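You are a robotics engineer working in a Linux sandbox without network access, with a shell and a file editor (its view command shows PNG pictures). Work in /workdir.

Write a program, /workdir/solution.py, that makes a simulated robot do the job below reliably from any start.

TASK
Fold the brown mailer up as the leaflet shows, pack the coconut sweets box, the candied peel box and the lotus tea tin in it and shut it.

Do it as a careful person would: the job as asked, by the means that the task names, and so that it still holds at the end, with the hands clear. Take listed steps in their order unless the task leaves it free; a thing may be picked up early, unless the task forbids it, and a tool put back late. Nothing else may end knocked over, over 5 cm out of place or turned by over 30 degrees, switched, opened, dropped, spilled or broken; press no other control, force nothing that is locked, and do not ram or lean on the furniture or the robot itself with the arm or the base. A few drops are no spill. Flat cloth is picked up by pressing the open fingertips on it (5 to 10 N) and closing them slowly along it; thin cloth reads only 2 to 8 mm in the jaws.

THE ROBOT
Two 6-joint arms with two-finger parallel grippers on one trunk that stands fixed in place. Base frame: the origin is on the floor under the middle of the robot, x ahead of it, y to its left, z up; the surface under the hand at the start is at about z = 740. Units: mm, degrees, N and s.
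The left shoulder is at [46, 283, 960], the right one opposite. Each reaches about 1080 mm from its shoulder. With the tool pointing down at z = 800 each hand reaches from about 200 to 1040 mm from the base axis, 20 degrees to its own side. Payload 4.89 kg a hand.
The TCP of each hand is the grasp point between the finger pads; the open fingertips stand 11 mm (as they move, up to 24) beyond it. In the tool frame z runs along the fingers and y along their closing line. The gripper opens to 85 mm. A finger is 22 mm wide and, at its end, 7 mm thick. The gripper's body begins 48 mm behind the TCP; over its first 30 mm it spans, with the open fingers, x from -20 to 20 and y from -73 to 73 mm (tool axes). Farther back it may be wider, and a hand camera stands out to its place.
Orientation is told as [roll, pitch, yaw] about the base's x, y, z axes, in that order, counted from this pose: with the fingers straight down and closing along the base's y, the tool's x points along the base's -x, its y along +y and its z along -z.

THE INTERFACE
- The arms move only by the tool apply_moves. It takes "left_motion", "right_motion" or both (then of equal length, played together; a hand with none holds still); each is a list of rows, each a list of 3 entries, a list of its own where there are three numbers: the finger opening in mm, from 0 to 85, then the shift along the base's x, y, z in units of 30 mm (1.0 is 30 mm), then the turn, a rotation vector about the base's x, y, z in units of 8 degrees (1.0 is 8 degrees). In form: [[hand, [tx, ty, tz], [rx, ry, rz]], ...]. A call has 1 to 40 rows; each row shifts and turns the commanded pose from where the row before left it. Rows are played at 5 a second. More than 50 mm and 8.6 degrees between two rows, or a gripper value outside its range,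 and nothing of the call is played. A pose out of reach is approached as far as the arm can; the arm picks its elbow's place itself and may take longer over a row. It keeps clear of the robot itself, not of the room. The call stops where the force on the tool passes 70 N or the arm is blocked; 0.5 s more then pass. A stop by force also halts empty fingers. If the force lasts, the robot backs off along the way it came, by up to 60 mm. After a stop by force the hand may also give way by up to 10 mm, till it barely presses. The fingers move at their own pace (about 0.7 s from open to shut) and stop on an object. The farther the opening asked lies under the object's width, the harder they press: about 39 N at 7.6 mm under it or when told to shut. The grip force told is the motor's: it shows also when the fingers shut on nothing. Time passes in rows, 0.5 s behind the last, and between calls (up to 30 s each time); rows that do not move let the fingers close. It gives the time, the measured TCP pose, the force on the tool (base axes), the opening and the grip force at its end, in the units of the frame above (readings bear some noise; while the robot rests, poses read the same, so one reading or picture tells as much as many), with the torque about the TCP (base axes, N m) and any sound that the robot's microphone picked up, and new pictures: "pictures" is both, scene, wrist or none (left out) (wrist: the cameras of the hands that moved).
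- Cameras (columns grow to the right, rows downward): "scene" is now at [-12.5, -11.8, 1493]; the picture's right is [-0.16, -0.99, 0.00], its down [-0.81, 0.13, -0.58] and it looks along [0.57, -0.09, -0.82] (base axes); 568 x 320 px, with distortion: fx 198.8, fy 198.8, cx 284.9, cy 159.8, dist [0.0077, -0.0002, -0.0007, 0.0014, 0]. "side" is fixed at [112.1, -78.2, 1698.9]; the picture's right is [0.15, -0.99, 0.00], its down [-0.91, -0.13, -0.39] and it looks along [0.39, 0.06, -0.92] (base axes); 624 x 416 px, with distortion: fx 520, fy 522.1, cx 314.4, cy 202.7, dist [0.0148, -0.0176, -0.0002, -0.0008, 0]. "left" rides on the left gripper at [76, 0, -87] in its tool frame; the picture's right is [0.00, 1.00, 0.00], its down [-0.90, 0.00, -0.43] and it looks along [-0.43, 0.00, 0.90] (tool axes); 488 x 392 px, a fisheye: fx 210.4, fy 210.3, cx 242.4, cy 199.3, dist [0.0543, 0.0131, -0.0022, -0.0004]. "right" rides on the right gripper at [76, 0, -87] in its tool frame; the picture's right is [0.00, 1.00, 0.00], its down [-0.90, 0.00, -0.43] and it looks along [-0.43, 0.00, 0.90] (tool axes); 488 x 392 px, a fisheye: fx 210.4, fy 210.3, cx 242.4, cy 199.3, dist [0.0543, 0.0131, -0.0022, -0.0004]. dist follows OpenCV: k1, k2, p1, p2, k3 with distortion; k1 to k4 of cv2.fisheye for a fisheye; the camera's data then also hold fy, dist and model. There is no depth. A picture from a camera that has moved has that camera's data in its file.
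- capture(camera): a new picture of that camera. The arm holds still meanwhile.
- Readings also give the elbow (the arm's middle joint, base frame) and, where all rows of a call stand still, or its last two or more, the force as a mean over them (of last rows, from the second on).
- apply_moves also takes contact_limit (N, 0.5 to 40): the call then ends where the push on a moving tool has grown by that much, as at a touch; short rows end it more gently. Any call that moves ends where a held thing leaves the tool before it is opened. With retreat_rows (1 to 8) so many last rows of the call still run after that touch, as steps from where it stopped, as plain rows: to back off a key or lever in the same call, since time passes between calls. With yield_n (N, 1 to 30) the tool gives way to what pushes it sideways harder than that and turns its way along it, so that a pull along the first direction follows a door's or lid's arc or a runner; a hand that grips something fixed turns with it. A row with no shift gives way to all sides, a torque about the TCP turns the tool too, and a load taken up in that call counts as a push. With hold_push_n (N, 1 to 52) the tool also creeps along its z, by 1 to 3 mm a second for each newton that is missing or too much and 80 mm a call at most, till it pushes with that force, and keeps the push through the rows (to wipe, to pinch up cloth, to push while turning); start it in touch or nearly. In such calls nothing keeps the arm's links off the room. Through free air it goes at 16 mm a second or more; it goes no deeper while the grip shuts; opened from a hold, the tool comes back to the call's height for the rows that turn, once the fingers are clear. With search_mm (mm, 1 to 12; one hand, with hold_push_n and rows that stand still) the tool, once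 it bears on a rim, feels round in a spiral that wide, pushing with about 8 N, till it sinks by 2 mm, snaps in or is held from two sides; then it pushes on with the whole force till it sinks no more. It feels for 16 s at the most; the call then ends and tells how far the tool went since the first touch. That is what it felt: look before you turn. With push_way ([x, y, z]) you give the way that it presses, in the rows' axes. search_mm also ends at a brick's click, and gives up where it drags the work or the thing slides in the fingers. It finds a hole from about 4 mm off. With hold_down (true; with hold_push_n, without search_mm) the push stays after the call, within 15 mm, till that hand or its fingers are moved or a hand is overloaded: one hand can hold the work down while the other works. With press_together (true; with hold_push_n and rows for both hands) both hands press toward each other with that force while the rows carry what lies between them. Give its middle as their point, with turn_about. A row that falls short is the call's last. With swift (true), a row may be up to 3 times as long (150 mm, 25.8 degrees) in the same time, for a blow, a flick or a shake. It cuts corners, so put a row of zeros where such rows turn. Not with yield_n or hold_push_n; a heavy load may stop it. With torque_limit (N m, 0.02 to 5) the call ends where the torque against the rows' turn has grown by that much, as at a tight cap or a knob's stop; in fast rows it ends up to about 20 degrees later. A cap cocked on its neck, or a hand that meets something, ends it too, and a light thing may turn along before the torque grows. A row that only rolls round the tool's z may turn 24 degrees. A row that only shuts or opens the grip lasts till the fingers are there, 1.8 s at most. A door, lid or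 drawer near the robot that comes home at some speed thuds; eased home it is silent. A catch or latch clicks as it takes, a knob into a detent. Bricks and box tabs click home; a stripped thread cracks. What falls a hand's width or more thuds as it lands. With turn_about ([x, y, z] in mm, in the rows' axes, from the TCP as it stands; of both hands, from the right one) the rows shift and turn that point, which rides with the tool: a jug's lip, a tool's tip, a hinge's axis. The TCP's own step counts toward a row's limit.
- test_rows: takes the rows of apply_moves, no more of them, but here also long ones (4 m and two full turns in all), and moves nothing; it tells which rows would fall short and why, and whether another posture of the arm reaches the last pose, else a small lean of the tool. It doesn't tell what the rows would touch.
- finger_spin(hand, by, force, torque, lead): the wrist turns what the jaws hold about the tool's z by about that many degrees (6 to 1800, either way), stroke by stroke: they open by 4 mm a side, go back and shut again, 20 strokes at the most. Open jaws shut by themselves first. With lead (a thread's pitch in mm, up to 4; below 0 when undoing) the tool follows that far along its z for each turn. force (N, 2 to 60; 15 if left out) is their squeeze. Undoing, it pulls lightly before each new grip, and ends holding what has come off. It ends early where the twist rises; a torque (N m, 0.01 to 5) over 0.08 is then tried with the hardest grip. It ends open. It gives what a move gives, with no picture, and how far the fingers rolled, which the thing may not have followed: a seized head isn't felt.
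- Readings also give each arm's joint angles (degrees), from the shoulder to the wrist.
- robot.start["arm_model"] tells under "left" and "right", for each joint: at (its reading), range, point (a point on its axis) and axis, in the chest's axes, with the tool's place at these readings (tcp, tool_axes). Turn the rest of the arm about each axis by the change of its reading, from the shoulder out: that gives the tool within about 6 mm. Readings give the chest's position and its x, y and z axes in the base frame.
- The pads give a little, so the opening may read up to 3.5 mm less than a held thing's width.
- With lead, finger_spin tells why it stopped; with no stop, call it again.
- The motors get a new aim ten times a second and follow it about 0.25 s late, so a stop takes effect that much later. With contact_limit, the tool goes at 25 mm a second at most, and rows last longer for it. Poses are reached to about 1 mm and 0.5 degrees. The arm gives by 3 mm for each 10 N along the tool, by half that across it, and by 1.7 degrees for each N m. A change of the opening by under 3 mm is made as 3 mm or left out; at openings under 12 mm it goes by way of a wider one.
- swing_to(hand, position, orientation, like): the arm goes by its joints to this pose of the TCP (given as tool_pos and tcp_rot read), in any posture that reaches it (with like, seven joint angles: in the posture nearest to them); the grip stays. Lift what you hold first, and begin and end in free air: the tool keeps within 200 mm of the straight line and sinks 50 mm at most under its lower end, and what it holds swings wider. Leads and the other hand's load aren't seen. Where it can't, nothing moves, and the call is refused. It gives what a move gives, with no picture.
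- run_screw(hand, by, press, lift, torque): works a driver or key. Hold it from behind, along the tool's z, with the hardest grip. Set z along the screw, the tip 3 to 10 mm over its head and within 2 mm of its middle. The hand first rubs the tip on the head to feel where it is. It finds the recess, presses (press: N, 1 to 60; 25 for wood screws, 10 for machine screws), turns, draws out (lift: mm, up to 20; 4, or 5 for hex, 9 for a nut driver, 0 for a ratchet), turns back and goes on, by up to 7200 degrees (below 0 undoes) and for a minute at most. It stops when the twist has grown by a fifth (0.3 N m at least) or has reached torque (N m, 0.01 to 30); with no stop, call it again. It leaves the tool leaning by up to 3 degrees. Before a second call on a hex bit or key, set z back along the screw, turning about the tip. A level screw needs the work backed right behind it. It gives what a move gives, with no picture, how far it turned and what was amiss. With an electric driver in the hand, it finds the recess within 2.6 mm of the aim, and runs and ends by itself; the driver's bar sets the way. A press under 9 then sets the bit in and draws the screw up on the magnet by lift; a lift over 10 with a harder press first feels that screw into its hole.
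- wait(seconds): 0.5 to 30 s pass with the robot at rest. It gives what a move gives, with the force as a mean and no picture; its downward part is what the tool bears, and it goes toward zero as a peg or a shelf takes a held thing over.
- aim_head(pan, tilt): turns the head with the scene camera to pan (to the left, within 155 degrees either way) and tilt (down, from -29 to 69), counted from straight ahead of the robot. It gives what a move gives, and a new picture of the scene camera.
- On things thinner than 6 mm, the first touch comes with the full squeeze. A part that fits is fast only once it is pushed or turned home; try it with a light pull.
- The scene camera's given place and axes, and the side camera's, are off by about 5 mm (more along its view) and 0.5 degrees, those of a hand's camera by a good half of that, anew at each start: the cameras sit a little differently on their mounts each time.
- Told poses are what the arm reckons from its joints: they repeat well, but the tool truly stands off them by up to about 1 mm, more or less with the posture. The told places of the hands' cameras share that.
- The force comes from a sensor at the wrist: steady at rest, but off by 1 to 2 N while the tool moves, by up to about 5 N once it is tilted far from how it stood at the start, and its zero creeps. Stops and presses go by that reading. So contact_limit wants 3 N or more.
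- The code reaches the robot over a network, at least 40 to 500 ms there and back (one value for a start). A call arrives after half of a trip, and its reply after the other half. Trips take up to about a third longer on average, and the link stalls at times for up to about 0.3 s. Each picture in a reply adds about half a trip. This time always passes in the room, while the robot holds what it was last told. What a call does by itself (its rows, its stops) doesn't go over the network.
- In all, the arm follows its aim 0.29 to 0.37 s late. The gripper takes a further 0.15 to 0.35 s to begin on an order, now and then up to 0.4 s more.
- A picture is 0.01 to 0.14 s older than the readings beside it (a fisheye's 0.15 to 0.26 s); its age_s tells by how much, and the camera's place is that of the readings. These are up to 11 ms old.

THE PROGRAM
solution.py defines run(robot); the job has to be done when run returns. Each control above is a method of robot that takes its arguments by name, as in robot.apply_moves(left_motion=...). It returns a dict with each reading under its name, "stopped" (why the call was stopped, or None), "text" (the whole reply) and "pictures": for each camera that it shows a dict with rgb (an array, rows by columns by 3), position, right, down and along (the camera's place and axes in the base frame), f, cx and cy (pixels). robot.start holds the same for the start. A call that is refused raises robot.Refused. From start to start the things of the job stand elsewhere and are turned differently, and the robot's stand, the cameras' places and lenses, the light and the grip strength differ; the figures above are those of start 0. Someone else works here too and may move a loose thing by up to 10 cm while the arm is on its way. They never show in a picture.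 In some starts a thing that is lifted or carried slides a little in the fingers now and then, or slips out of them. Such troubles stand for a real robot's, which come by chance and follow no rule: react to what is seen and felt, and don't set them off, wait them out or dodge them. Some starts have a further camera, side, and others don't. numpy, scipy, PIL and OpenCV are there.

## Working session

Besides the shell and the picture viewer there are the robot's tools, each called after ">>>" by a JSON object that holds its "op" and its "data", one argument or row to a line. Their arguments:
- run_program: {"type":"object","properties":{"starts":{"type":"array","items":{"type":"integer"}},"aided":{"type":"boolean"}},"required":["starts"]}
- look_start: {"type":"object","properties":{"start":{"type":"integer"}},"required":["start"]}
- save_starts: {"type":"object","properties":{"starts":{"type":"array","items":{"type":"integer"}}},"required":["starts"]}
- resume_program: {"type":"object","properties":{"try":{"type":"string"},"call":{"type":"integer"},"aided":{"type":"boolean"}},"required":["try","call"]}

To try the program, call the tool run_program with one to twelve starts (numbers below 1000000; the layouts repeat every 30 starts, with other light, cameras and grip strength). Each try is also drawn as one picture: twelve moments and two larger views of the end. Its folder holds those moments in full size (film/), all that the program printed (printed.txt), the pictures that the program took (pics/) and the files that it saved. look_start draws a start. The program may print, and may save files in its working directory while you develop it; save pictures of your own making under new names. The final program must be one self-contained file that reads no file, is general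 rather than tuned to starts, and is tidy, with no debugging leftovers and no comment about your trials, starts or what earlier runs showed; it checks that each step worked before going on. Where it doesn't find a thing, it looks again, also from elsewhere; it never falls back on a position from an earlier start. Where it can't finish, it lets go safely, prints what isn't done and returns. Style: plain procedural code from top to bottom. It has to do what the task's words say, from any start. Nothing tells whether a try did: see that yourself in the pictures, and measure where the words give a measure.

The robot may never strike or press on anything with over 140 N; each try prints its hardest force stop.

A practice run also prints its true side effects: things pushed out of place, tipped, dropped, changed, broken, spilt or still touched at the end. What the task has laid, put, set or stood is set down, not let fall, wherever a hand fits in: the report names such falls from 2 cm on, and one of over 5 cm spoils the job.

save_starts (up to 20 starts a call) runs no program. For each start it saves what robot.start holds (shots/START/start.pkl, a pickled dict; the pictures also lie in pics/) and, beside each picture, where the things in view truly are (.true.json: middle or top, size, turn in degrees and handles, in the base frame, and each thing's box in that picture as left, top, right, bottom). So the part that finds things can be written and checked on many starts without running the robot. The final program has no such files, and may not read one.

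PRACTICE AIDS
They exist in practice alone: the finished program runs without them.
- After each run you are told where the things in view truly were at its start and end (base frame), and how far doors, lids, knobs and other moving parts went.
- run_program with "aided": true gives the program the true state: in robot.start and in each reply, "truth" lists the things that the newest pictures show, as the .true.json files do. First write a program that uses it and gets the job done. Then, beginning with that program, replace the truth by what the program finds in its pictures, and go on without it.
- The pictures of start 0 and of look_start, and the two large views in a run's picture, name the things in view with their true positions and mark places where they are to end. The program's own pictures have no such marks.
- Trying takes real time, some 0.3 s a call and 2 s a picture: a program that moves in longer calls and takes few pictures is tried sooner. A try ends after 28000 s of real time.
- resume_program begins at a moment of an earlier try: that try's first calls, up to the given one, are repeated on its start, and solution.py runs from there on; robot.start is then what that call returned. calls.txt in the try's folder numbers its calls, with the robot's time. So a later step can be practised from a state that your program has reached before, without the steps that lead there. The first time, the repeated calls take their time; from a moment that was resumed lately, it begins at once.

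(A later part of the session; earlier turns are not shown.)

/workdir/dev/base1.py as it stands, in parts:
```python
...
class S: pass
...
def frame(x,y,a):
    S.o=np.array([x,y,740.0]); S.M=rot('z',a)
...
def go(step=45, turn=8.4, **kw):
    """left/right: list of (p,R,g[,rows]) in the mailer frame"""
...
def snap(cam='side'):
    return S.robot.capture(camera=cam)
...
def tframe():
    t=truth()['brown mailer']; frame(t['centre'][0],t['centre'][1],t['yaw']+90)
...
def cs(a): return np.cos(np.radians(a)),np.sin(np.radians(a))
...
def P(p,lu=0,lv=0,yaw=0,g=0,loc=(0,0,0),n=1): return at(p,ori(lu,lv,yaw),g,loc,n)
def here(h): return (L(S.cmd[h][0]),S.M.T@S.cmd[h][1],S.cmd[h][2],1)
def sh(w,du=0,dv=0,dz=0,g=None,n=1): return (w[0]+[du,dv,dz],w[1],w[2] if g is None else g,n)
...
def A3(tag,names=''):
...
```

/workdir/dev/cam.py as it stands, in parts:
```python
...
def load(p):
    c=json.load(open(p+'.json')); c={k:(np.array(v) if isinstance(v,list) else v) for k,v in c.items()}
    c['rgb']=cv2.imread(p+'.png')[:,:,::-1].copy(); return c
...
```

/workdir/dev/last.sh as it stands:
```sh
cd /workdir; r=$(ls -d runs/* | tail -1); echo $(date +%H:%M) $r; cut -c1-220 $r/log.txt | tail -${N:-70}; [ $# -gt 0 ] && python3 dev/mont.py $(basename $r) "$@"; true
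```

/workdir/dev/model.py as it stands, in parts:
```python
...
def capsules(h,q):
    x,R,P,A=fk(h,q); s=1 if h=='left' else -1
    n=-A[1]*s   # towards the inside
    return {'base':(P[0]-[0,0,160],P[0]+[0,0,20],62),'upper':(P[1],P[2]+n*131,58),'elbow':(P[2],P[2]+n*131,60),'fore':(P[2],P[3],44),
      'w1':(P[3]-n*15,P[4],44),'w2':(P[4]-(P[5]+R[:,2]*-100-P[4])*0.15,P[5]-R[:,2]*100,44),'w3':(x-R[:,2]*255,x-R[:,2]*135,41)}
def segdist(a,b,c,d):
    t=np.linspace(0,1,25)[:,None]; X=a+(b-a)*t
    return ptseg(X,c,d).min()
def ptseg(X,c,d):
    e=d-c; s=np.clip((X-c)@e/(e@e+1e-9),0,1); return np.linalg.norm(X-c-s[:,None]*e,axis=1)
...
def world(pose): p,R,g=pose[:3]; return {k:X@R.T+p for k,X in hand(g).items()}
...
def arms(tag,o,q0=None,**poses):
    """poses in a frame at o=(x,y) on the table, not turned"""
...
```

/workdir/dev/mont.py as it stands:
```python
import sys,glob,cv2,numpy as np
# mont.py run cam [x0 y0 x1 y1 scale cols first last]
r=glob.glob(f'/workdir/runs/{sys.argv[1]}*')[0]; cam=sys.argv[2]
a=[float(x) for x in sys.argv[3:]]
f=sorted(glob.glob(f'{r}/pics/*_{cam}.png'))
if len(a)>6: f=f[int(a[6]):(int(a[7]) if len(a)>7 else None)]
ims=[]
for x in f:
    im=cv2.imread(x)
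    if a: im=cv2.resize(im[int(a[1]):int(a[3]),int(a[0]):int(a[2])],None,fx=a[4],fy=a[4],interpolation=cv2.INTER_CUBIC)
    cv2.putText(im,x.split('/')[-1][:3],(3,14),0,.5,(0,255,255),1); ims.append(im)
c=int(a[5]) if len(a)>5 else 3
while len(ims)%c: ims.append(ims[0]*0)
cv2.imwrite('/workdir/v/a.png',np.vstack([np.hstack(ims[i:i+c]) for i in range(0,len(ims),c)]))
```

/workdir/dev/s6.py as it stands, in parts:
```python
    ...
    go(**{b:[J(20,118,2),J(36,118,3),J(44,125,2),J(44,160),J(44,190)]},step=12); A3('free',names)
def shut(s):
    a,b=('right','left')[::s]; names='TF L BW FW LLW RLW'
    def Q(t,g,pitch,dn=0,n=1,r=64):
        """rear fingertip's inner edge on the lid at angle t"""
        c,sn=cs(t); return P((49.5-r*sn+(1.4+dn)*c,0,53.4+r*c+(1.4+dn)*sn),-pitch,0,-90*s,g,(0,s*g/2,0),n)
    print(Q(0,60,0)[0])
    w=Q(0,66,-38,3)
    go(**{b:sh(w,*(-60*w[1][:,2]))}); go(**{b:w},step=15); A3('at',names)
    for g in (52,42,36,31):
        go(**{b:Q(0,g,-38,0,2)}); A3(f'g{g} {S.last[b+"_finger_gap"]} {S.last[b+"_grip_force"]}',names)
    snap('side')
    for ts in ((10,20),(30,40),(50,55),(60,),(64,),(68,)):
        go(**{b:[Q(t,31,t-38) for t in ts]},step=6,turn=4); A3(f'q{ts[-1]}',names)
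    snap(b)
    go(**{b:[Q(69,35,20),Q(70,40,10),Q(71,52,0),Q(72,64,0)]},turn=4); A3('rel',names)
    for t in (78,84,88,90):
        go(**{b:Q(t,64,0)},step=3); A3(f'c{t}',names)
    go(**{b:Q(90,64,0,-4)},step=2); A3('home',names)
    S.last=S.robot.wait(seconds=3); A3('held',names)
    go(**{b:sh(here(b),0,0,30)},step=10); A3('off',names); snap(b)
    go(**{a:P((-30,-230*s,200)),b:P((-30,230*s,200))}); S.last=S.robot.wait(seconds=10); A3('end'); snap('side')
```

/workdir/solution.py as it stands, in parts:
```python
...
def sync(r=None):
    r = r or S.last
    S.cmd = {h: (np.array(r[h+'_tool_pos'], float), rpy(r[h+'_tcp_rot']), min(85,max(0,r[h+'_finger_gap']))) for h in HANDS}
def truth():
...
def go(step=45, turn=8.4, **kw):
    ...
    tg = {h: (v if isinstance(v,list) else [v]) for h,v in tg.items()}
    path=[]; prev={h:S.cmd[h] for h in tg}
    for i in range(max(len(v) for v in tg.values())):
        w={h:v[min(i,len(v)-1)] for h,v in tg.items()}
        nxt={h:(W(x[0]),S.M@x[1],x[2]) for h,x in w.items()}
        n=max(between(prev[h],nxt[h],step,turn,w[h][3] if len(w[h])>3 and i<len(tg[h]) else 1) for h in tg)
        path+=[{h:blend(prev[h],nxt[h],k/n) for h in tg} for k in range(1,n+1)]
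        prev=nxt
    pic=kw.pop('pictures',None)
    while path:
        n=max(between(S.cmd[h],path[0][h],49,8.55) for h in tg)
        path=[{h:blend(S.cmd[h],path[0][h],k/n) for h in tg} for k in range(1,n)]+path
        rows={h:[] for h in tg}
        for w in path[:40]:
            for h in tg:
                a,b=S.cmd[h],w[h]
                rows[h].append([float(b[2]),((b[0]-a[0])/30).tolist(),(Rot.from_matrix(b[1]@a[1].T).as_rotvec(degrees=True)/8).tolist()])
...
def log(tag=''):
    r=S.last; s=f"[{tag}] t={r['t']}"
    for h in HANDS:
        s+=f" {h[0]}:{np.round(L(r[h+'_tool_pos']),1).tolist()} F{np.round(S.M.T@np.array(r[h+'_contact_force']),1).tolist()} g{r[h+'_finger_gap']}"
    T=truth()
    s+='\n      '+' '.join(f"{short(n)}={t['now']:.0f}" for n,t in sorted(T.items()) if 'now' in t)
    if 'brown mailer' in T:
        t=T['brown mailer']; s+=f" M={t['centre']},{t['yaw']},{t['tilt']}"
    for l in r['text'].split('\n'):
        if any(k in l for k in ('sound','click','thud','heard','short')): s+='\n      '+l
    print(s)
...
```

>>> {"op": "resume_program", "data": {
  "try": "036_start0",
  "call": 178,
  "aided": true
}}

```text
start 0: the program ran to its end; ended at 479 s after 27 calls; force stops 0; side effects: gift lid is still touched; gift flap is still touched; picture: runs/038_start0/film.png
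truly, at the start (base frame, mm): brown mailer middle [441.0, -40.0, 741.0], turned -87.0 degrees; coconut sweets box middle [439.0, 266.0, 751.0], turned -151.0 degrees; brown mailer inside top [445.0, -40.0, 743.0], turned -87.0 degrees; candied peel box middle [508.0, -287.0, 750.0], turned 49.0 degrees; lotus tea tin middle [658.0, -246.0, 752.0], turned 50.0 degrees; filter housing middle [601.0, -378.0, 807.0], turned -90.0 degrees; filter housing middle [496.0, -378.0, 807.0], turned -90.0 degrees; filter housing middle [391.0, -378.0, 807.0], turned -90.0 degrees; yellow end piece middle [571.0, -458.0, 747.0], turned -90.0 degrees; yellow end piece middle [481.0, -458.0, 747.0], turned -90.0 degrees; brown mailer left lid wing middle [585.0, 68.0, 741.0], turned to 0.0 degrees (shut 90.0, open 0.0); brown mailer left back ear middle [509.0, 74.0, 741.0], turned to 0.0 degrees (shut 90.0, open 0.0); yellow end piece middle [391.0, -458.0, 747.0], turned -90.0 degrees; leaflet middle [785.0, 15.0, 873.0], turned -90.0 degrees; brown mailer left inner wall middle [432.0, 139.0, 741.0], turned to -0.0 degrees (shut 90.0, open 0.0); brown mailer right inner wall middle [449.0, -219.0, 741.0], turned to 0.0 degrees (shut 90.0, open 0.0)
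truly, at the end (base frame, mm): brown mailer middle [413.0, 181.0, 915.0], turned 2.0 degrees; coconut sweets box middle [439.0, 266.0, 751.0], turned -151.0 degrees; candied peel box middle [508.0, -287.0, 750.0], turned 49.0 degrees; lotus tea tin middle [658.0, -246.0, 752.0], turned 50.0 degrees; brown mailer lid middle [409.0, 279.0, 958.0], turned to 11.5 degrees (shut 90.0, open 0.0); brown mailer tuck flap middle [409.0, 286.0, 983.0], turned to 161.9 degrees (shut 90.0, open 0.0); brown mailer left lid wing middle [330.0, 260.0, 968.0], turned to 95.4 degrees (shut 90.0, open 0.0); brown mailer back wall middle [411.0, 234.0, 899.0], turned to 90.5 degrees (shut 90.0, open 0.0); brown mailer right lid wing middle [491.0, 266.0, 969.0], turned to 91.5 degrees (shut 90.0, open 0.0); brown mailer left wall top middle [322.0, 216.0, 952.0], turned to 80.1 degrees (shut 90.0, open 0.0); brown mailer left inner wall middle [326.0, 198.0, 934.0], turned to 99.0 degrees (shut 90.0, open 0.0); brown mailer left outer wall middle [319.0, 196.0, 933.0], turned to 89.5 degrees (shut 90.0, open 0.0); brown mailer front wall middle [414.0, 165.0, 968.0], turned to 89.9 degrees (shut 90.0, open 0.0); brown mailer right wall top middle [502.0, 222.0, 953.0], turned to 81.9 degrees (shut 90.0, open 0.0); brown mailer left front ear middle [323.0, 176.0, 952.0], turned to 89.4 degrees (shut 90.0, open 0.0); brown mailer right inner wall middle [499.0, 204.0, 935.0], turned to 97.3 degrees (shut 90.0, open 0.0)
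truly, parts that move: brown mailer left lid wing turns from 90 (shut) to 0 (open) degrees: 0 at the start, 0 to 95.4 on the way, 95.4 at the end; brown mailer left back ear turns from 90 (shut) to 0 (open) degrees: 0 at the start, 0 to 0 on the way, 0 at the end; brown mailer left inner wall turns from 90 (shut) to 0 (open) degrees: -0 at the start, -0 to 99 on the way, 99 at the end; brown mailer right inner wall turns from 90 (shut) to 0 (open) degrees: 0 at the start, 0 to 97.3 on the way, 97.3 at the end; brown mailer tuck flap turns from 90 (shut) to 0 (open) degrees: 103.9 at the start, 103.8 to 161.9 on the way, 161.9 at the end; brown mailer lid turns from 90 (shut) to 0 (open) degrees: 1.1 at the start, 1 to 32.6 on the way, 11.5 at the end; brown mailer right lid wing turns from 90 (shut) to 0 (open) degrees: 91.5 at the start, 91.5 to 91.5 on the way, 91.5 at the end; brown mailer left wall top turns from 90 (shut) to 0 (open) degrees: 80.1 at the start, 80.1 to 80.1 on the way, 80.1 at the end
```

```bash
cd /workdir && sh dev/last.sh left 0 0 488 392 1 3 -2
```

```text
13:45 runs/038_start0
[ 2.09000000e+01 -6.66133815e-15  1.36512954e+02]
[at] t=433 lF[-2,-1,2] rF[0,0,0] TF=104 L=1 BW=90 FW=90 LLW=95 RLW=92 M[0,0,1] a2 tilt0
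[g52 52.4 0.0] t=434 lF[-2,-1,2] rF[0,0,0] TF=104 L=1 BW=90 FW=90 LLW=95 RLW=92 M[0,0,1] a2 tilt0
[g42 42.4 0.0] t=436 lF[-3,-1,2] rF[0,0,0] TF=104 L=1 BW=90 FW=90 LLW=95 RLW=92 M[0,0,1] a2 tilt0
[g36 36.4 0.6] t=438 lF[-3,0,3] rF[0,0,0] TF=109 L=1 BW=90 FW=90 LLW=95 RLW=92 M[0,0,2] a2 tilt1
[g31 31.6 0.4] t=440 lF[-3,-1,3] rF[0,0,0] TF=117 L=1 BW=90 FW=90 LLW=95 RLW=92 M[1,0,2] a2 tilt1
[q20] t=442 lF[0,-1,3] rF[0,0,0] TF=125 L=7 BW=91 FW=90 LLW=95 RLW=92 M[-9,0,1] a2 tilt0
[q40] t=444 lF[1,0,2] rF[0,0,0] TF=142 L=4 BW=91 FW=90 LLW=95 RLW=92 M[-34,0,1] a2 tilt0
[q55] t=446 lF[2,0,3] rF[0,0,0] TF=145 L=13 BW=92 FW=90 LLW=95 RLW=92 M[-43,1,1] a2 tilt0
[q60] t=447 lF[2,-1,4] rF[0,0,0] TF=146 L=19 BW=92 FW=90 LLW=95 RLW=92 M[-46,1,1] a2 tilt0
[q64] t=448 lF[3,1,4] rF[0,0,0] TF=146 L=23 BW=92 FW=90 LLW=95 RLW=92 M[-46,1,1] a2 tilt0
[q68] t=450 lF[2,0,3] rF[0,0,0] TF=145 L=29 BW=92 FW=90 LLW=95 RLW=92 M[-46,1,1] a2 tilt0
[rel] t=452 lF[0,1,10] rF[0,-1,0] TF=109 L=15 BW=91 FW=90 LLW=95 RLW=92 M[-51,0,1] a2 tilt0
[c78] t=454 lF[-1,3,23] rF[0,0,-1] TF=109 L=17 BW=91 FW=90 LLW=95 RLW=92 M[-51,0,2] a2 tilt0
[c84] t=455 lF[-1,5,36] rF[0,0,0] TF=109 L=20 BW=91 FW=90 LLW=95 RLW=92 M[-51,0,3] a2 tilt2
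[c88] t=456 lF[0,6,43] rF[0,0,0] TF=109 L=24 BW=91 FW=90 LLW=95 RLW=92 M[-51,0,5] a2 tilt5
[c90] t=458 lF[1,5,45] rF[0,0,0] TF=109 L=27 BW=91 FW=90 LLW=95 RLW=92 M[-51,0,6] a2 tilt6
[home] t=459 lF[4,5,50] rF[0,0,0] TF=109 L=31 BW=91 FW=90 LLW=95 RLW=92 M[-50,-1,9] a2 tilt9
[held] t=463 lF[5,3,48] rF[0,0,0] TF=109 L=33 BW=91 FW=90 LLW=95 RLW=92 M[-51,-1,10] a2 tilt10
[off] t=464 lF[0,-1,0] rF[0,0,0] TF=104 L=16 BW=91 FW=90 LLW=95 RLW=92 M[-56,0,1] a2 tilt0
[end] t=478 lF[0,0,0] rF[0,0,0] BW=90 FW=90 L=12 LIW=99 LLW=95 LOW=90 LWT=80 RIW=97 RLW=92 ROW=90 RWT=82 TF=162 M[-15,127,175] a92 tilt45
```

```bash
cd /workdir && python3 - <<'E'
s=open('dev/s6.py').read()
s=s[:s.index('def shut')]
s+='''def shut(s):
    a,b=('right','left')[::s]; names='TF L BW FW LLW RLW'
    def C(t,dz,du=3):
        c,sn=cs(t); return P((49.5-95.5*sn+du,-42*s,53.4+95.5*c+2+dz),0,-22*s,0,0,(0,7*s,0))
    def Q(t,g,pitch,dn=0,n=1,r=62):
        """rear fingertip's inner edge on the lid at angle t"""
        c,sn=cs(t); return P((49.5-r*sn+(1.4+dn)*c,15*s,53.4+r*c+(1.4+dn)*sn),-pitch,0,-90*s,g,(0,s*g/2,0),n)
    go(**{a:C(0,35),b:sh(Q(48,66,10),0,130*s,90)}); go(**{a:C(0,12)},step=25); go(**{a:C(0,-3)},step=4); A3('press',names)
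    for ts in (((10,-3),(20,-2)),((30,-1),(40,0),(48,0))):
        go(**{a:[C(*x) for x in ts]},step=6); A3(f'c{ts[-1][0]}',names)
    go(**{b:[sh(Q(48,66,10),0,0,60),Q(48,66,10,8)]},step=30); go(**{b:Q(51,66,12)},step=4); A3('at',names)
    go(**{a:[sh(here(a),0,-15*s,25),P((-30,-230*s,200))],b:[Q(51,66,12),Q(51,42,12,0,3)]}); A3('alone',names)
    for g in (34,29):
        go(**{b:Q(51,g,12,0,2)}); A3(f'g{g} {S.last[b+"_finger_gap"]} {S.last[b+"_grip_force"]}',names)
    for ts in ((55,),(60,),(64,),(68,)):
        go(**{b:[Q(t,29,t-39) for t in ts]},step=6,turn=4); A3(f'q{ts[-1]}',names)
    snap(b)
    go(**{b:[Q(69,35,20),Q(70,40,10),Q(71,52,0),Q(72,64,0)]},turn=4); A3('rel',names)
    for t in (78,84,88,90):
        go(**{b:Q(t,64,0)},step=3,contact_limit=12); A3(f'c{t}',names)
        if S.last['stopped']: return
    go(**{b:Q(90,64,0,-4)},step=2); A3('home',names)
    S.last=S.robot.wait(seconds=3); A3('held',names)
    go(**{b:sh(here(b),0,0,60)},step=10); A3('off',names); snap(b)
    go(**{b:[sh(here(b),0,0,60),P((-30,230*s,200))]}); S.last=S.robot.wait(seconds=10); A3('end'); snap('side')
'''
open('dev/s6.py','w').write(s)
E
cat dev/base1.py dev/s[1-6].py > solution.py; cat >> solution.py <<'E'
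def main(robot):
    frame(426,60,0); S.last=robot.wait(seconds=.5); tframe()
    shut(1)
E
```

```text
(no output)
```

>>> {"op": "resume_program", "data": {
  "try": "036_start0",
  "call": 178,
  "aided": true
}}

```text
start 0: the program ran to its end; ended at 455 s after 18 calls; force stops 1, the hardest at 82 N; side effects: gift lid is still touched; picture: runs/039_start0/film.png
truly, at the start (base frame, mm): brown mailer middle [441.0, -40.0, 741.0], turned -87.0 degrees; coconut sweets box middle [439.0, 266.0, 751.0], turned -151.0 degrees; brown mailer inside top [445.0, -40.0, 743.0], turned -87.0 degrees; candied peel box middle [508.0, -287.0, 750.0], turned 49.0 degrees; lotus tea tin middle [658.0, -246.0, 752.0], turned 50.0 degrees; filter housing middle [601.0, -378.0, 807.0], turned -90.0 degrees; filter housing middle [496.0, -378.0, 807.0], turned -90.0 degrees; filter housing middle [391.0, -378.0, 807.0], turned -90.0 degrees; yellow end piece middle [571.0, -458.0, 747.0], turned -90.0 degrees; yellow end piece middle [481.0, -458.0, 747.0], turned -90.0 degrees; brown mailer left lid wing middle [585.0, 68.0, 741.0], turned to 0.0 degrees (shut 90.0, open 0.0); brown mailer left back ear middle [509.0, 74.0, 741.0], turned to 0.0 degrees (shut 90.0, open 0.0); yellow end piece middle [391.0, -458.0, 747.0], turned -90.0 degrees; leaflet middle [785.0, 15.0, 873.0], turned -90.0 degrees; brown mailer left inner wall middle [432.0, 139.0, 741.0], turned to -0.0 degrees (shut 90.0, open 0.0); brown mailer right inner wall middle [449.0, -219.0, 741.0], turned to 0.0 degrees (shut 90.0, open 0.0)
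truly, at the end (base frame, mm): brown mailer middle [434.0, 19.0, 741.0], turned -87.0 degrees; coconut sweets box middle [439.0, 266.0, 751.0], turned -151.0 degrees; brown mailer inside top [438.0, 19.0, 743.0], turned -87.0 degrees; candied peel box middle [508.0, -287.0, 750.0], turned 49.0 degrees; lotus tea tin middle [658.0, -246.0, 752.0], turned 50.0 degrees; brown mailer tuck flap middle [393.0, 17.0, 817.0], turned to 103.2 degrees (shut 90.0, open 0.0); brown mailer left lid wing middle [427.0, 99.0, 801.0], turned to 95.3 degrees (shut 90.0, open 0.0); brown mailer lid middle [440.0, 19.0, 817.0], turned to 60.1 degrees (shut 90.0, open 0.0); brown mailer left wall top middle [430.0, 109.0, 795.0], turned to 80.1 degrees (shut 90.0, open 0.0); brown mailer front wall middle [385.0, 16.0, 768.0], turned to 89.2 degrees (shut 90.0, open 0.0); brown mailer left inner wall middle [430.0, 105.0, 770.0], turned to 99.0 degrees (shut 90.0, open 0.0); brown mailer right lid wing middle [435.0, -63.0, 801.0], turned to 91.5 degrees (shut 90.0, open 0.0); brown mailer left outer wall middle [430.0, 112.0, 768.0], turned to 89.6 degrees (shut 90.0, open 0.0); brown mailer right wall top middle [439.0, -71.0, 795.0], turned to 81.9 degrees (shut 90.0, open 0.0); brown mailer right inner wall middle [439.0, -68.0, 770.0], turned to 97.3 degrees (shut 90.0, open 0.0); brown mailer back wall middle [483.0, 21.0, 768.0], turned to 91.4 degrees (shut 90.0, open 0.0)
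truly, parts that move: brown mailer left lid wing turns from 90 (shut) to 0 (open) degrees: 0 at the start, 0 to 95.4 on the way, 95.3 at the end; brown mailer left back ear turns from 90 (shut) to 0 (open) degrees: 0 at the start, 0 to 0 on the way, 0 at the end; brown mailer left inner wall turns from 90 (shut) to 0 (open) degrees: -0 at the start, -0 to 99 on the way, 99 at the end; brown mailer right inner wall turns from 90 (shut) to 0 (open) degrees: 0 at the start, 0 to 97.3 on the way, 97.3 at the end; brown mailer tuck flap turns from 90 (shut) to 0 (open) degrees: 103.9 at the start, 103.2 to 110.4 on the way, 103.2 at the end; brown mailer lid turns from 90 (shut) to 0 (open) degrees: 1.1 at the start, 1.1 to 63 on the way, 60.1 at the end; brown mailer right lid wing turns from 90 (shut) to 0 (open) degrees: 91.5 at the start, 91.5 to 91.5 on the way, 91.5 at the end; brown mailer left wall top turns from 90 (shut) to 0 (open) degrees: 80.1 at the start, 80.1 to 80.1 on the way, 80.1 at the end
```

```bash
cd /workdir && sh dev/last.sh left 0 0 488 392 1 3 -2
```

```text
13:46 runs/039_start0
[press] t=433 lF[1,-1,0] rF[-1,-1,14] TF=104 L=1 BW=90 FW=90 LLW=95 RLW=92 M[0,0,2] a2 tilt0
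[c20] t=435 lF[0,0,0] rF[-2,-1,10] TF=104 L=19 BW=92 FW=90 LLW=95 RLW=92 M[0,0,1] a2 tilt0
[c48] t=438 lF[1,-1,1] rF[-2,0,4] TF=104 L=48 BW=91 FW=90 LLW=95 RLW=92 M[0,0,1] a2 tilt0
[at] t=442 lF[6,2,38] rF[-6,-2,-35] TF=103 L=59 BW=91 FW=90 LLW=95 RLW=92 M[7,-2,1] a2 tilt0
STOP stopped in row 3 (left hand): the force on the tool passed i
[alone] t=443 lF[-6,8,-6] rF[7,-5,8] TF=105 L=39 BW=91 FW=90 LLW=95 RLW=92 M[-4,-39,1] a3 tilt0
[g34 33.6 0.2] t=444 lF[-16,-3,9] rF[16,4,-7] TF=104 L=47 BW=91 FW=90 LLW=95 RLW=92 M[6,-37,1] a4 tilt0
[g29 28.8 0.7] t=446 lF[-18,-3,9] rF[18,3,-7] TF=108 L=47 BW=91 FW=90 LLW=95 RLW=92 M[6,-38,1] a3 tilt0
[q55] t=447 lF[-5,1,4] rF[5,-1,0] TF=108 L=51 BW=91 FW=90 LLW=95 RLW=92 M[8,-37,1] a2 tilt0
[q60] t=448 lF[1,-1,4] rF[-1,0,0] TF=110 L=56 BW=91 FW=90 LLW=95 RLW=92 M[9,-37,1] a2 tilt0
[q64] t=449 lF[2,0,2] rF[-1,0,0] TF=110 L=59 BW=91 FW=90 LLW=95 RLW=92 M[9,-37,1] a2 tilt0
[q68] t=450 lF[1,0,3] rF[-1,0,0] TF=110 L=63 BW=91 FW=90 LLW=95 RLW=92 M[9,-36,1] a2 tilt0
[rel] t=453 lF[-9,-2,6] rF[11,0,0] TF=104 L=60 BW=91 FW=90 LLW=95 RLW=92 M[2,-36,1] a3 tilt0
STOP stopped in row 3 (left hand): the force on the tool changed 
[c78] t=455 lF[0,0,2] rF[-1,0,0] TF=103 L=60 BW=91 FW=89 LLW=95 RLW=92 M[1,-36,1] a3 tilt0
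```

```bash
cd /workdir && cat dev/model.py; cat dev/cam.py; ls dev; python3 - <<'E'
import json
t=json.load(open('shots/0/pics/000_side.true.json')) if __import__('os').path.exists('shots/0/pics/000_side.true.json') else None
import os; print(os.listdir('shots/0'), os.listdir('shots/0/pics'))
E
```

```text
import numpy as np, pickle, cv2
from scipy.spatial.transform import Rotation as Rot
from scipy.spatial import ConvexHull, cKDTree
R0=np.diag([-1.,1,-1])
def rot(ax,a): return Rot.from_euler(ax,a,degrees=True).as_matrix()
AM=pickle.load(open('/workdir/shots/0/start.pkl','rb'))['arm_model']
J=[0,1,3,4,5,6]
def fk(h,q):
    m=AM[h]; R=np.eye(3); t=np.zeros(3); P=[];A=[]
    for j in J:
        p=np.array(m['point'][j]); a=np.array(m['axis'][j]); a=a/np.linalg.norm(a)
        P.append(R@p+t+[0,0,960]); A.append(R@a)
        Q=Rot.from_rotvec(a*np.radians(q[j]-m['at'][j])).as_matrix()
        t=R@(p-Q@p)+t; R=R@Q
    return R@np.array(m['tcp'])+t+[0,0,960], R@np.array(m['tool_axes']).T, np.array(P), np.array(A)
def ik(h,p,R,q):
    q=np.array(q,float)
    for i in range(60):
        x,Q,P,A=fk(h,q)
        e=np.r_[(p-x)/300,Rot.from_matrix(R@Q.T).as_rotvec()]
        if np.linalg.norm(e)<2e-4: break
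        Jm=np.vstack([np.cross(A,x-P).T/300,A.T])
        d=np.linalg.solve(Jm.T@Jm+1e-4*np.eye(6),Jm.T@e); d*=min(1,0.2/np.abs(d).max())
        q[J]+=np.degrees(d)
    return q,np.linalg.norm(e)
def capsules(h,q):
    x,R,P,A=fk(h,q); s=1 if h=='left' else -1
    n=-A[1]*s   # towards the inside
    return {'base':(P[0]-[0,0,160],P[0]+[0,0,20],62),'upper':(P[1],P[2]+n*131,58),'elbow':(P[2],P[2]+n*131,60),'fore':(P[2],P[3],44),
      'w1':(P[3]-n*15,P[4],44),'w2':(P[4]-(P[5]+R[:,2]*-100-P[4])*0.15,P[5]-R[:,2]*100,44),'w3':(x-R[:,2]*255,x-R[:,2]*135,41)}
def segdist(a,b,c,d):
    t=np.linspace(0,1,25)[:,None]; X=a+(b-a)*t
    return ptseg(X,c,d).min()
def ptseg(X,c,d):
    e=d-c; s=np.clip((X-c)@e/(e@e+1e-9),0,1); return np.linalg.norm(X-c-s[:,None]*e,axis=1)
def tipoff(g): return 11+np.sqrt(57.5**2-(37-(85.4-g)/2)**2)-44
def surf(V,d=3.0):
    V=np.array(V,float); H=ConvexHull(V); out=[]
    for s in H.simplices:
        a,b,c=V[s]; n=int(max(np.linalg.norm(b-a),np.linalg.norm(c-a),np.linalg.norm(c-b))/d)+1
        i,j=np.meshgrid(np.arange(n+1),np.arange(n+1)); k=i+j<=n
        out.append(a+np.outer(i[k]/n,b-a)+np.outer(j[k]/n,c-a))
    X=np.vstack(out); _,k=np.unique(np.round(X/(d*.7)),axis=0,return_index=True)
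    return np.vstack([X[k],V])
_C={}
def hand(g):
    g=round(g)
    if g in _C: return _C[g]
    t=tipoff(g); y=g/2; out={}
    def bx(X,Y,Z): return [(x,y,z) for x in X for y in Y for z in Z]
    def link(a,b,w,r=6): return [(x,p[0]+r*np.cos(k),p[1]+r*np.sin(k)) for x in(-w,w) for p in(a,b) for k in np.arange(6)*np.pi/3]
    a=0.8*(85.4-g)/85.4; de=(30.6+31.5*np.cos(a)+3.8*np.sin(a),-83.5+31.5*np.sin(a)-3.8*np.cos(a)); de=(de[0]+4,de[1]-4)
    parts={'pad':bx((-11,11),(y,y+7.5),(t-37.5,t)),
      'fol':bx((-7,7),(y+7,y+13),(t-7,))+bx((-14,14),(y+2,y+31),(t-46,t-57)),
      'link':link((y+25.4,t-51),de,16),'spring':link((13.2,-77.5),(y+7.4,t-46.5),19,5)}
    for k,V in parts.items():
        X=surf(V,2.0 if k=='pad' else 3); out[k+'+']=X; out[k+'-']=X*[1,-1,1]
    cyl=[(38*np.cos(k),38*np.sin(k),z) for z in(-95,-160) for k in np.arange(12)*np.pi/6]
    out['body']=surf(bx((-15,15),(-18,18),(-50,))+bx((-20,20),(-43,43),(-85,))+cyl,5)
    out['cam']=surf([(x,y,z) for y in(-19,19) for x,z in((62,-94),(81,-85),(100,-113),(80,-122))]+bx((38,),(-5,5),(-120,-130)),5)
    out['box']=surf(bx((-32,-56),(-22,22),(-85,-120)),5)
    out['wrist']=surf([(41*np.cos(k),41*np.sin(k),z) for z in(-160,-290) for k in np.arange(12)*np.pi/6],8)
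    _C[g]=out; return out
# panels: name: (parent, hinge point, axis, outline in flat coordinates)
def panels():
    P={'B':(None,None,None,[(-49,-93),(49,-93),(49,93),(-49,93)]),
     'FW':('B',(-49,0),(0,1,0),[(-49,-89.5),(-49,89.5),(-102.3,89.5),(-102.3,-89.5)]),
     'BW':('B',(49,0),(0,-1,0),[(49,-89.5),(101,-89.5),(101,89.5),(49,89.5)]),
     'L':('BW',(101,0),(0,-1,0),[(101,-82),(196.5,-82),(196.5,82),(101,82)]),
     'TF':('L',(196.5,0),(0,-1,0),[(196.5,-77),(226,-77),(239,-71),(244,-57),(244,57),(239,71),(226,77),(196.5,77)])}
    for n,s in(('L',1),('R',-1)):
        m=lambda pts:[(u,v*s) for u,v in pts]; ax=(s,0,0)
        P[n+'FE']=('FW',(0,89.5*s),ax,m([(-52,89.5),(-52,134.5),(-85,134.5),(-99.5,110),(-100.5,89.5)]))
        P[n+'BE']=('BW',(0,89.5*s),ax,m([(52,89.5),(52,134.5),(84,134.5),(99,110),(100,89.5)]))
        P[n+'LW']=('L',(0,82*s),ax,m([(104,82),(109,99),(122,112),(145,126),(176,126),(190,82)]))
        P[n+'OW']=('B',(0,93*s),ax,m([(-50.5,93),(50.5,93),(50.5,146.5),(-50.5,146.5)]))
        P[n+'WT']=(n+'OW',(0,146.5*s),ax,m([(-47,146.5),(47,146.5),(47,153.5),(-47,153.5)]))
        P[n+'IW']=(n+'WT',(0,153.5*s),ax,m([(-46.5,153.5),(46.5,153.5),(44.5,205),(-44.5,205)]))
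    return P
PAN=panels()
def pose_panels(ang):
    T={}
    for n,(par,hp,ax,o) in PAN.items():
        if par is None: T[n]=(np.eye(3),np.zeros(3)); continue
        R,t=T[par]; p=np.array([hp[0],hp[1],1.4]); Q=Rot.from_rotvec(np.array(ax,float)*np.radians(ang.get(n,0))).as_matrix()
        T[n]=(R@Q,R@(p-Q@p)+t)
    return T
def pdist(X,n,T):
    R,t=T[n]; Y=(X-t)@R; o=np.array(PAN[n][3],float)
    d=np.full(len(X),1e9); cr=[]
    for a,b in zip(o,np.roll(o,-1,0)):
        d=np.minimum(d,ptseg(Y[:,:2],a,b)); cr.append((b[0]-a[0])*(Y[:,1]-a[1])-(b[1]-a[1])*(Y[:,0]-a[0]))
    cr=np.array(cr); d[(cr>=0).all(0)|(cr<=0).all(0)]=0
    return np.hypot(d,Y[:,2]-1.4)-1.4
def world(pose): p,R,g=pose[:3]; return {k:X@R.T+p for k,X in hand(g).items()}
def check(tag,ang,lim=6,**poses):
    T=pose_panels(ang); out=[]; Wd={h:world(p) for h,p in poses.items()}
    for h,parts in Wd.items():
        for k,X in parts.items():
            if not k.startswith('pad') and X[:,2].min()<(28 if k in('cam','box','body','wrist') else 3): out.append(f"{h[0]}.{k}/table={X[:,2].min():.0f}")
            for n in PAN:
                d=pdist(X,n,T).min()
                if d<lim and not (k[:3]=='fol' and d>2 and pdist(parts['pad'+k[3]],n,T).min()<1.5): out.append(f"{h[0]}.{k}/{n}={d:.0f}")
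    if len(Wd)==2:
        a=np.vstack(list(Wd['left'].values())); b=np.vstack(list(Wd['right'].values()))
        d=cKDTree(a).query(b)[0].min()
        if d<40: out.append(f"hands={d:.0f}")
    print(tag,' '.join(out))
def draw(ang,poses,scale=1.0,views=((0,0),(90,0),(0,90))):
    T=pose_panels(ang); ims=[]
    for az,el in views:
        V=rot('y',-el)@rot('z',-az); im=np.full((int(400*scale),int(560*scale),3),255,np.uint8)
        f=lambda X:np.c_[280-(X@V.T)[:,1],(330 if el<60 else 260)-(X@V.T)[:,2]]*scale
        for h,c in(('left',(200,120,60)),('right',(60,160,60))):
            if h in poses:
                for X in world(poses[h]).values():
                    cv2.polylines(im,[cv2.convexHull(f(X).astype(np.int32))],True,c,1,cv2.LINE_AA)
        for n in PAN:
            R,t=T[n]; X=np.c_[np.array(PAN[n][3],float),np.full(len(PAN[n][3]),1.4)]@R.T+t
            cv2.polylines(im,[f(X).astype(np.int32)],True,(0,0,220),1,cv2.LINE_AA)
        ims.append(im)
    return np.hstack(ims)
def ori(lu=0,lv=0,yaw=0): return rot('y',lu)@rot('x',-lv)@rot('z',yaw)@R0
def at(p,R,g=0,loc=(0,0,0)): return (np.array(p,float)-R@(np.array(loc,float)+[0,0,tipoff(g)]),R,g)
def arms(tag,o,q0=None,**poses):
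    """poses in a frame at o=(x,y) on the table, not turned"""
    C={};Q={};out=[]
    for h,(p,R,g) in poses.items():
        q=np.array(AM[h]['at']) if q0 is None else q0[h]
        x,Rr,_,_=fk(h,q); P=p+[o[0],o[1],740]; rv=Rot.from_matrix(R@Rr.T).as_rotvec()
        for s in np.linspace(0,1,7)[1:]:
            q,e=ik(h,x+(P-x)*s,Rot.from_rotvec(rv*s).as_matrix()@Rr,q)
        Q[h]=q; C[h]=capsules(h,q); out.append(f"{h[0]}{np.round(q[J]).astype(int).tolist()}"+(' FAIL' if e>1e-3 else ''))
        for k in('fore','w1','w2'):
            z=min(C[h][k][0][2],C[h][k][1][2])-C[h][k][2]-740
            if z<160: out.append(f"{k}z={z:.0f}")
        X=np.vstack(list(world((P,R,g)).values()))
        for k in('base','upper','fore'):
            d=ptseg(X,*C[h][k][:2]).min()-C[h][k][2]
            if d<25: out.append(f"hand/{k}={d:.0f}")
        for k in('w1','w2'):
            for m in('base','upper'):
                d=segdist(*C[h][k][:2],*C[h][m][:2])-C[h][k][2]-C[h][m][2]
                if d<25: out.append(f"{k}/{m}={d:.0f}")
        near=X[X[:,0]<175]
        if len(near) and near[:,2].min()<815: out.append(f"stand={near[:,2].min()-797:.0f}")
    if len(C)==2:
        d=min((segdist(a[0],a[1],b[0],b[1])-a[2]-b[2],k,m) for k,a in C['left'].items() for m,b in C['right'].items())
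        out.append(f"arms={d[0]:.0f}({d[1]},{d[2]})")
    print(tag,' '.join(out)); return Q
import numpy as np, cv2, json
def load(p):
    c=json.load(open(p+'.json')); c={k:(np.array(v) if isinstance(v,list) else v) for k,v in c.items()}
    c['rgb']=cv2.imread(p+'.png')[:,:,::-1].copy(); return c
def project(c,P):
    d=np.asarray(P,float)-c['position']
    x,y,z=d@c['right'],d@c['down'],d@c['along']
    k=c['dist']
    if c['model']=='fisheye':
        r=np.hypot(x,y)+1e-9; t=np.arctan2(r,z)
        s=t*(1+k[0]*t**2+k[1]*t**4+k[2]*t**6+k[3]*t**8)/r
        a,b=x*s,y*s
    else:
        x,y=x/z,y/z; r2=x*x+y*y; s=1+k[0]*r2+k[1]*r2**2+k[4]*r2**3
        a=x*s+2*k[2]*x*y+k[3]*(r2+2*x*x); b=y*s+k[2]*(r2+2*y*y)+2*k[3]*x*y
    return np.stack([c['f']*a+c['cx'],c['fy']*b+c['cy']],-1)
def rect(c,o,U,V,ur,vr,res):
    u=np.arange(ur[1],ur[0],-res); v=np.arange(vr[1],vr[0],-res)
    P=o+u[:,None,None]*U+v[None,:,None]*V
    q=project(c,P).astype(np.float32)
    return cv2.remap(c['rgb'],q[...,0],q[...,1],cv2.INTER_CUBIC)
base0.py
base1.py
cam.py
last.sh
model.py
mont.py
s1.py
s2.py
s3.py
s4.py
s5.py
s6.py
t1.py
t2.py
t3.py
t4.py
t5.py
['start.pkl', 'pics'] ['000_scene.png', '000_left.json', '000_left.png', '000_side.true.json', '000_scene.json', '000_scene.true.json', '000_right.true.json', '000_right.png', '000_left.true.json', '000_side.json', '000_right.json', '000_side.png']
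```

```bash
cd /workdir && cat > dev/dry.py <<'E'
"""kinematic stand-in for the robot: reports near misses between the hands/arms. usage: dry.py [start] (runs solution.main)"""
import sys,pickle,numpy as np,copy
sys.path.insert(0,'/workdir/dev'); import model as M
from scipy.spatial.transform import Rotation as Rot
from scipy.spatial import cKDTree
class Fake:
    class Refused(Exception): pass
    def __init__(s,n=0,truth=None):
        s.start=pickle.load(open(f'/workdir/shots/{n}/start.pkl','rb')); s.t=0; s.n=0; s.truth=truth or []
        s.p={h:np.array(s.start[h+'_tool_pos'],float) for h in('left','right')}
        s.R={h:Rot.from_euler('xyz',s.start[h+'_tcp_rot'],degrees=True).as_matrix()@M.R0 for h in s.p}
        s.g={h:85. for h in s.p}; s.q={h:np.array(s.start[h+'_joint angles'],float) for h in s.p}
        s.start['truth']=s.truth; s.obst={}; s.out=[]
    def reply(s):
        r={'t':round(s.t,1),'stopped':None,'text':'','truth':s.truth,'pictures':{}}
        for h in s.p:
            r[h+'_tool_pos']=s.p[h].tolist(); r[h+'_tcp_rot']=Rot.from_matrix(s.R[h]@M.R0).as_euler('xyz',degrees=True).tolist()
            r[h+'_contact_force']=[0,0,0]; r[h+'_moment']=[0,0,0]; r[h+'_finger_gap']=max(2.8,s.g[h]); r[h+'_grip_force']=0; r[h+'_joint angles']=s.q[h].tolist()
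        return r
    def wait(s,seconds): s.n+=1; s.t+=seconds; return s.reply()
    def capture(s,camera): s.n+=1; return {'pictures':{}}
    def apply_moves(s,**k):
        s.n+=1; rows={h:k[h+'_motion'] for h in s.p if k.get(h+'_motion')}; worst={}
        def note(key,d,lim,i):
            if d<lim and d<worst.get(key,(1e9,))[0]: worst[key]=(d,i)
        N=len(next(iter(rows.values()))); s.t+=N*.2+.8
        for i in range(N):
            for h in rows:
                g,t,r=rows[h][i]; assert np.linalg.norm(t)*30<=50.01 and np.linalg.norm(r)*8<=8.61 and 0<=g<=85,(g,t,r)
                s.p[h]=s.p[h]+30*np.array(t); s.R[h]=Rot.from_rotvec(8*np.array(r),degrees=True).as_matrix()@s.R[h]; s.g[h]=g
                s.q[h],e=M.ik(h,s.p[h],s.R[h],s.q[h]); note(h[0]+'.ik',-e*300,-1,i)
                rg=np.array([x for x in M.AM[h]['range']],float)
                for j in M.J: note(f'{h[0]}.j{j+1}',min(s.q[h][j]-rg[j][0],rg[j][1]-s.q[h][j]),3,i)
            if i%2 and i<N-1: continue
            X={h:np.vstack(list(M.world((s.p[h],s.R[h],s.g[h])).values()))[::3] for h in s.p}; C={h:M.capsules(h,s.q[h]) for h in s.p}
            if np.linalg.norm(s.p['left']-s.p['right'])<330:
                note('hands',cKDTree(X['left']).query(X['right'],distance_upper_bound=30)[0].min(),15,i)
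            for a in('fore','w1','w2','w3'):
                for b in('fore','w1','w2','w3'):
                    A,B=C['left'][a],C['right'][b]; note('arms',M.segdist(A[0],A[1],B[0],B[1])-A[2]-B[2],20,i)
            for h in rows:
                for kk in('base','upper'):
                    note(f'{h[0]}.hand/{kk}',M.ptseg(X[h],*C[h][kk][:2]).min()-C[h][kk][2],20,i)
                    for m in('w1','w2'): note(f'{h[0]}.{m}/{kk}',M.segdist(*C[h][m][:2],*C[h][kk][:2])-C[h][m][2]-C[h][kk][2],20,i)
                near=X[h][X[h][:,0]<175]
                if len(near): note(h[0]+'.stand',near[:,2].min()-797,15,i)
                for name,(a,b,r) in s.obst.items():
                    note(f'{h[0]}/{name}',M.ptseg(X[h],a,b).min()-r,12,i)
                    for m in('fore','w1','w2'): note(f'{h[0]}.{m}/{name}',M.segdist(*C[h][m][:2],a,b)-r-C[h][m][2],20,i)
        if worst: print(f'  !! call {s.n} ({N} rows):',' '.join(f'{k}={d:.0f}@{i+1}' for k,(d,i) in worst.items()))
        return s.reply()
if __name__=='__main__':
    G={}; exec(open('/workdir/solution.py').read(),G)
    x,y=map(float,sys.argv[1:3])
    r=Fake(0,[{'name':'brown mailer','centre':[x,y,741],'yaw':-90,'tilt':0}])
    G['A3']=lambda tag,n='':print(f'[{tag}]',end=' ')
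    G['init'](r); G['main'](r); print('t',r.t)
E
python3 dev/dry.py 426 60
```

```text
[press] [c20] [c48]   !! call 7 (7 rows): hands=1@7
  !! call 8 (4 rows): hands=1@1
[at]   !! call 9 (5 rows): hands=6@1
[alone] [g34 34.0 0] [g29 29.0 0] [q55] [q60] [q64] [q68] [rel] [c78] [c84] [c88] [c90] [home] [held] [off] [end] t 50.89999999999999
```

```bash
cd /workdir && sed -i 's/du,-42\*s,53.4+95.5\*c+2+dz),0,-22\*s/du,-52*s,53.4+95.5*c+2+dz),0,-32*s/; s/(1.4+dn)\*c,15\*s/(1.4+dn)*c,25*s/' dev/s6.py && cat > dev/mk.sh <<'E'
cd /workdir; cat dev/base1.py dev/s[1-6].py > solution.py; cat >> solution.py
E
sh dev/mk.sh <<'E'
def main(robot):
    frame(426,60,0); S.last=robot.wait(seconds=.5); tframe()
    shut(1)
E
python3 dev/dry.py 426 60
```

```text
[press] [c20] [c48] [at] [alone] [g34 34.0 0] [g29 29.0 0] [q55] [q60] [q64] [q68] [rel] [c78] [c84] [c88] [c90] [home] [held] [off] [end] t 50.89999999999999
```

>>> {"op": "resume_program", "data": {
  "try": "036_start0",
  "call": 178,
  "aided": true
}}

```text
start 0: the program ran to its end; ended at 483 s after 29 calls; force stops 0; side effects: none; picture: runs/040_start0/film.png
truly, at the start (base frame, mm): brown mailer middle [441.0, -40.0, 741.0], turned -87.0 degrees; coconut sweets box middle [439.0, 266.0, 751.0], turned -151.0 degrees; brown mailer inside top [445.0, -40.0, 743.0], turned -87.0 degrees; candied peel box middle [508.0, -287.0, 750.0], turned 49.0 degrees; lotus tea tin middle [658.0, -246.0, 752.0], turned 50.0 degrees; filter housing middle [601.0, -378.0, 807.0], turned -90.0 degrees; filter housing middle [496.0, -378.0, 807.0], turned -90.0 degrees; filter housing middle [391.0, -378.0, 807.0], turned -90.0 degrees; yellow end piece middle [571.0, -458.0, 747.0], turned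 -90.0 degrees; yellow end piece middle [481.0, -458.0, 747.0], turned -90.0 degrees; brown mailer left lid wing middle [585.0, 68.0, 741.0], turned to 0.0 degrees (shut 90.0, open 0.0); brown mailer left back ear middle [509.0, 74.0, 741.0], turned to 0.0 degrees (shut 90.0, open 0.0); yellow end piece middle [391.0, -458.0, 747.0], turned -90.0 degrees; leaflet middle [785.0, 15.0, 873.0], turned -90.0 degrees; brown mailer left inner wall middle [432.0, 139.0, 741.0], turned to -0.0 degrees (shut 90.0, open 0.0); brown mailer right inner wall middle [449.0, -219.0, 741.0], turned to 0.0 degrees (shut 90.0, open 0.0)
truly, at the end (base frame, mm): brown mailer middle [397.0, 47.0, 741.0], turned -88.0 degrees; coconut sweets box middle [439.0, 266.0, 751.0], turned -151.0 degrees; brown mailer inside top [401.0, 47.0, 743.0], turned -88.0 degrees; candied peel box middle [508.0, -287.0, 750.0], turned 49.0 degrees; lotus tea tin middle [658.0, -246.0, 752.0], turned 50.0 degrees; brown mailer right lid wing middle [403.0, -34.0, 819.0], turned to 91.5 degrees (shut 90.0, open 0.0); brown mailer left lid wing middle [397.0, 127.0, 819.0], turned to 95.4 degrees (shut 90.0, open 0.0); brown mailer right wall top middle [401.0, -43.0, 795.0], turned to 81.9 degrees (shut 90.0, open 0.0); brown mailer left wall top middle [394.0, 137.0, 795.0], turned to 80.1 degrees (shut 90.0, open 0.0); brown mailer right outer wall middle [401.0, -47.0, 768.0], turned to 89.5 degrees (shut 90.0, open 0.0); brown mailer right inner wall middle [401.0, -39.0, 770.0], turned to 97.3 degrees (shut 90.0, open 0.0); brown mailer left outer wall middle [393.0, 140.0, 768.0], turned to 89.6 degrees (shut 90.0, open 0.0); brown mailer left inner wall middle [394.0, 133.0, 770.0], turned to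 99.0 degrees (shut 90.0, open 0.0); drip plate middle [393.0, 401.0, 747.0], turned -90.0 degrees; filter housing middle [391.0, -378.0, 807.0], turned -90.0 degrees; brown mailer tuck flap middle [371.0, 46.0, 848.0], turned to 103.6 degrees (shut 90.0, open 0.0)
truly, parts that move: brown mailer left lid wing turns from 90 (shut) to 0 (open) degrees: 0 at the start, 0 to 95.4 on the way, 95.4 at the end; brown mailer left back ear turns from 90 (shut) to 0 (open) degrees: 0 at the start, 0 to 0 on the way, 0 at the end; brown mailer left inner wall turns from 90 (shut) to 0 (open) degrees: -0 at the start, -0 to 99 on the way, 99 at the end; brown mailer right inner wall turns from 90 (shut) to 0 (open) degrees: 0 at the start, 0 to 97.3 on the way, 97.3 at the end; brown mailer tuck flap turns from 90 (shut) to 0 (open) degrees: 103.9 at the start, 103.3 to 142.3 on the way, 103.6 at the end; brown mailer lid turns from 90 (shut) to 0 (open) degrees: 1.1 at the start, 1.1 to 67.5 on the way, 38.8 at the end; brown mailer right lid wing turns from 90 (shut) to 0 (open) degrees: 91.5 at the start, 91.5 to 91.5 on the way, 91.5 at the end; brown mailer left wall top turns from 90 (shut) to 0 (open) degrees: 80.1 at the start, 80.1 to 80.1 on the way, 80.1 at the end
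```

```bash
cd /workdir && sh dev/last.sh left 0 0 488 392 1 3 -2
```

```text
13:49 runs/040_start0
[press] t=433 lF[1,-1,0] rF[-2,-1,17] TF=104 L=1 BW=90 FW=90 LLW=95 RLW=92 M[0,0,2] a2 tilt0
[c20] t=435 lF[0,0,0] rF[-4,-3,13] TF=104 L=21 BW=91 FW=90 LLW=95 RLW=92 M[0,0,1] a2 tilt0
[c48] t=438 lF[1,-1,1] rF[-2,0,4] TF=104 L=50 BW=91 FW=90 LLW=95 RLW=92 M[1,0,1] a2 tilt0
[at] t=442 lF[2,0,1] rF[-2,0,3] TF=103 L=50 BW=91 FW=90 LLW=95 RLW=92 M[1,0,1] a2 tilt0
[alone] t=443 lF[0,1,2] rF[0,-1,0] TF=123 L=40 BW=91 FW=90 LLW=95 RLW=92 M[-11,-8,1] a2 tilt0
[g34 33.2 0.8] t=445 lF[0,0,2] rF[0,0,0] TF=134 L=39 BW=91 FW=90 LLW=95 RLW=92 M[-11,-8,1] a2 tilt0
[g29 28.4 2.2] t=446 lF[-1,1,2] rF[0,0,0] TF=141 L=39 BW=91 FW=90 LLW=95 RLW=92 M[-12,-8,1] a2 tilt0
[q55] t=448 lF[1,0,5] rF[0,0,0] TF=142 L=43 BW=91 FW=90 LLW=95 RLW=92 M[-12,-8,1] a2 tilt0
[q60] t=449 lF[1,1,5] rF[0,0,0] TF=142 L=49 BW=91 FW=90 LLW=95 RLW=92 M[-12,-8,1] a2 tilt0
[q64] t=450 lF[1,0,5] rF[0,0,0] TF=142 L=53 BW=91 FW=90 LLW=95 RLW=92 M[-12,-8,1] a2 tilt0
[q68] t=451 lF[1,2,5] rF[0,0,0] TF=142 L=58 BW=91 FW=90 LLW=95 RLW=92 M[-11,-8,1] a2 tilt0
[rel] t=454 lF[1,-1,5] rF[0,0,0] TF=103 L=60 BW=92 FW=90 LLW=95 RLW=92 M[-17,-7,1] a2 tilt0
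[c78] t=456 lF[4,1,14] rF[0,0,0] TF=103 L=60 BW=92 FW=90 LLW=95 RLW=92 M[-17,-7,1] a2 tilt0
[c84] t=458 lF[6,1,18] rF[0,0,0] TF=105 L=60 BW=92 FW=90 LLW=95 RLW=92 M[-27,-7,1] a2 tilt0
[c88] t=459 lF[8,1,25] rF[0,0,0] TF=105 L=60 BW=92 FW=91 LLW=95 RLW=92 M[-27,-7,1] a2 tilt0
[c90] t=460 lF[8,2,28] rF[0,0,0] TF=106 L=60 BW=92 FW=91 LLW=95 RLW=92 M[-27,-8,1] a2 tilt0
[home] t=462 lF[2,0,15] rF[0,0,0] TF=119 L=67 BW=92 FW=91 LLW=95 RLW=92 M[-32,-7,1] a2 tilt0
[held] t=466 lF[3,0,14] rF[0,0,0] TF=118 L=68 BW=92 FW=91 LLW=95 RLW=92 M[-32,-7,1] a2 tilt0
STOP stopped in row 5 (left hand): the held thing left the tool; 
[off] t=468 lF[0,0,0] rF[0,0,0] TF=104 L=39 BW=91 FW=91 LLW=95 RLW=92 M[-35,-7,1] a2 tilt0
[end] t=482 lF[0,-1,0] rF[0,0,0] LIW=99 LLW=95 LOW=90 LWT=80 RIW=97 RLW=92 ROW=90 RWT=82 TF=104 M[-35,-7,1] a2 tilt0
```

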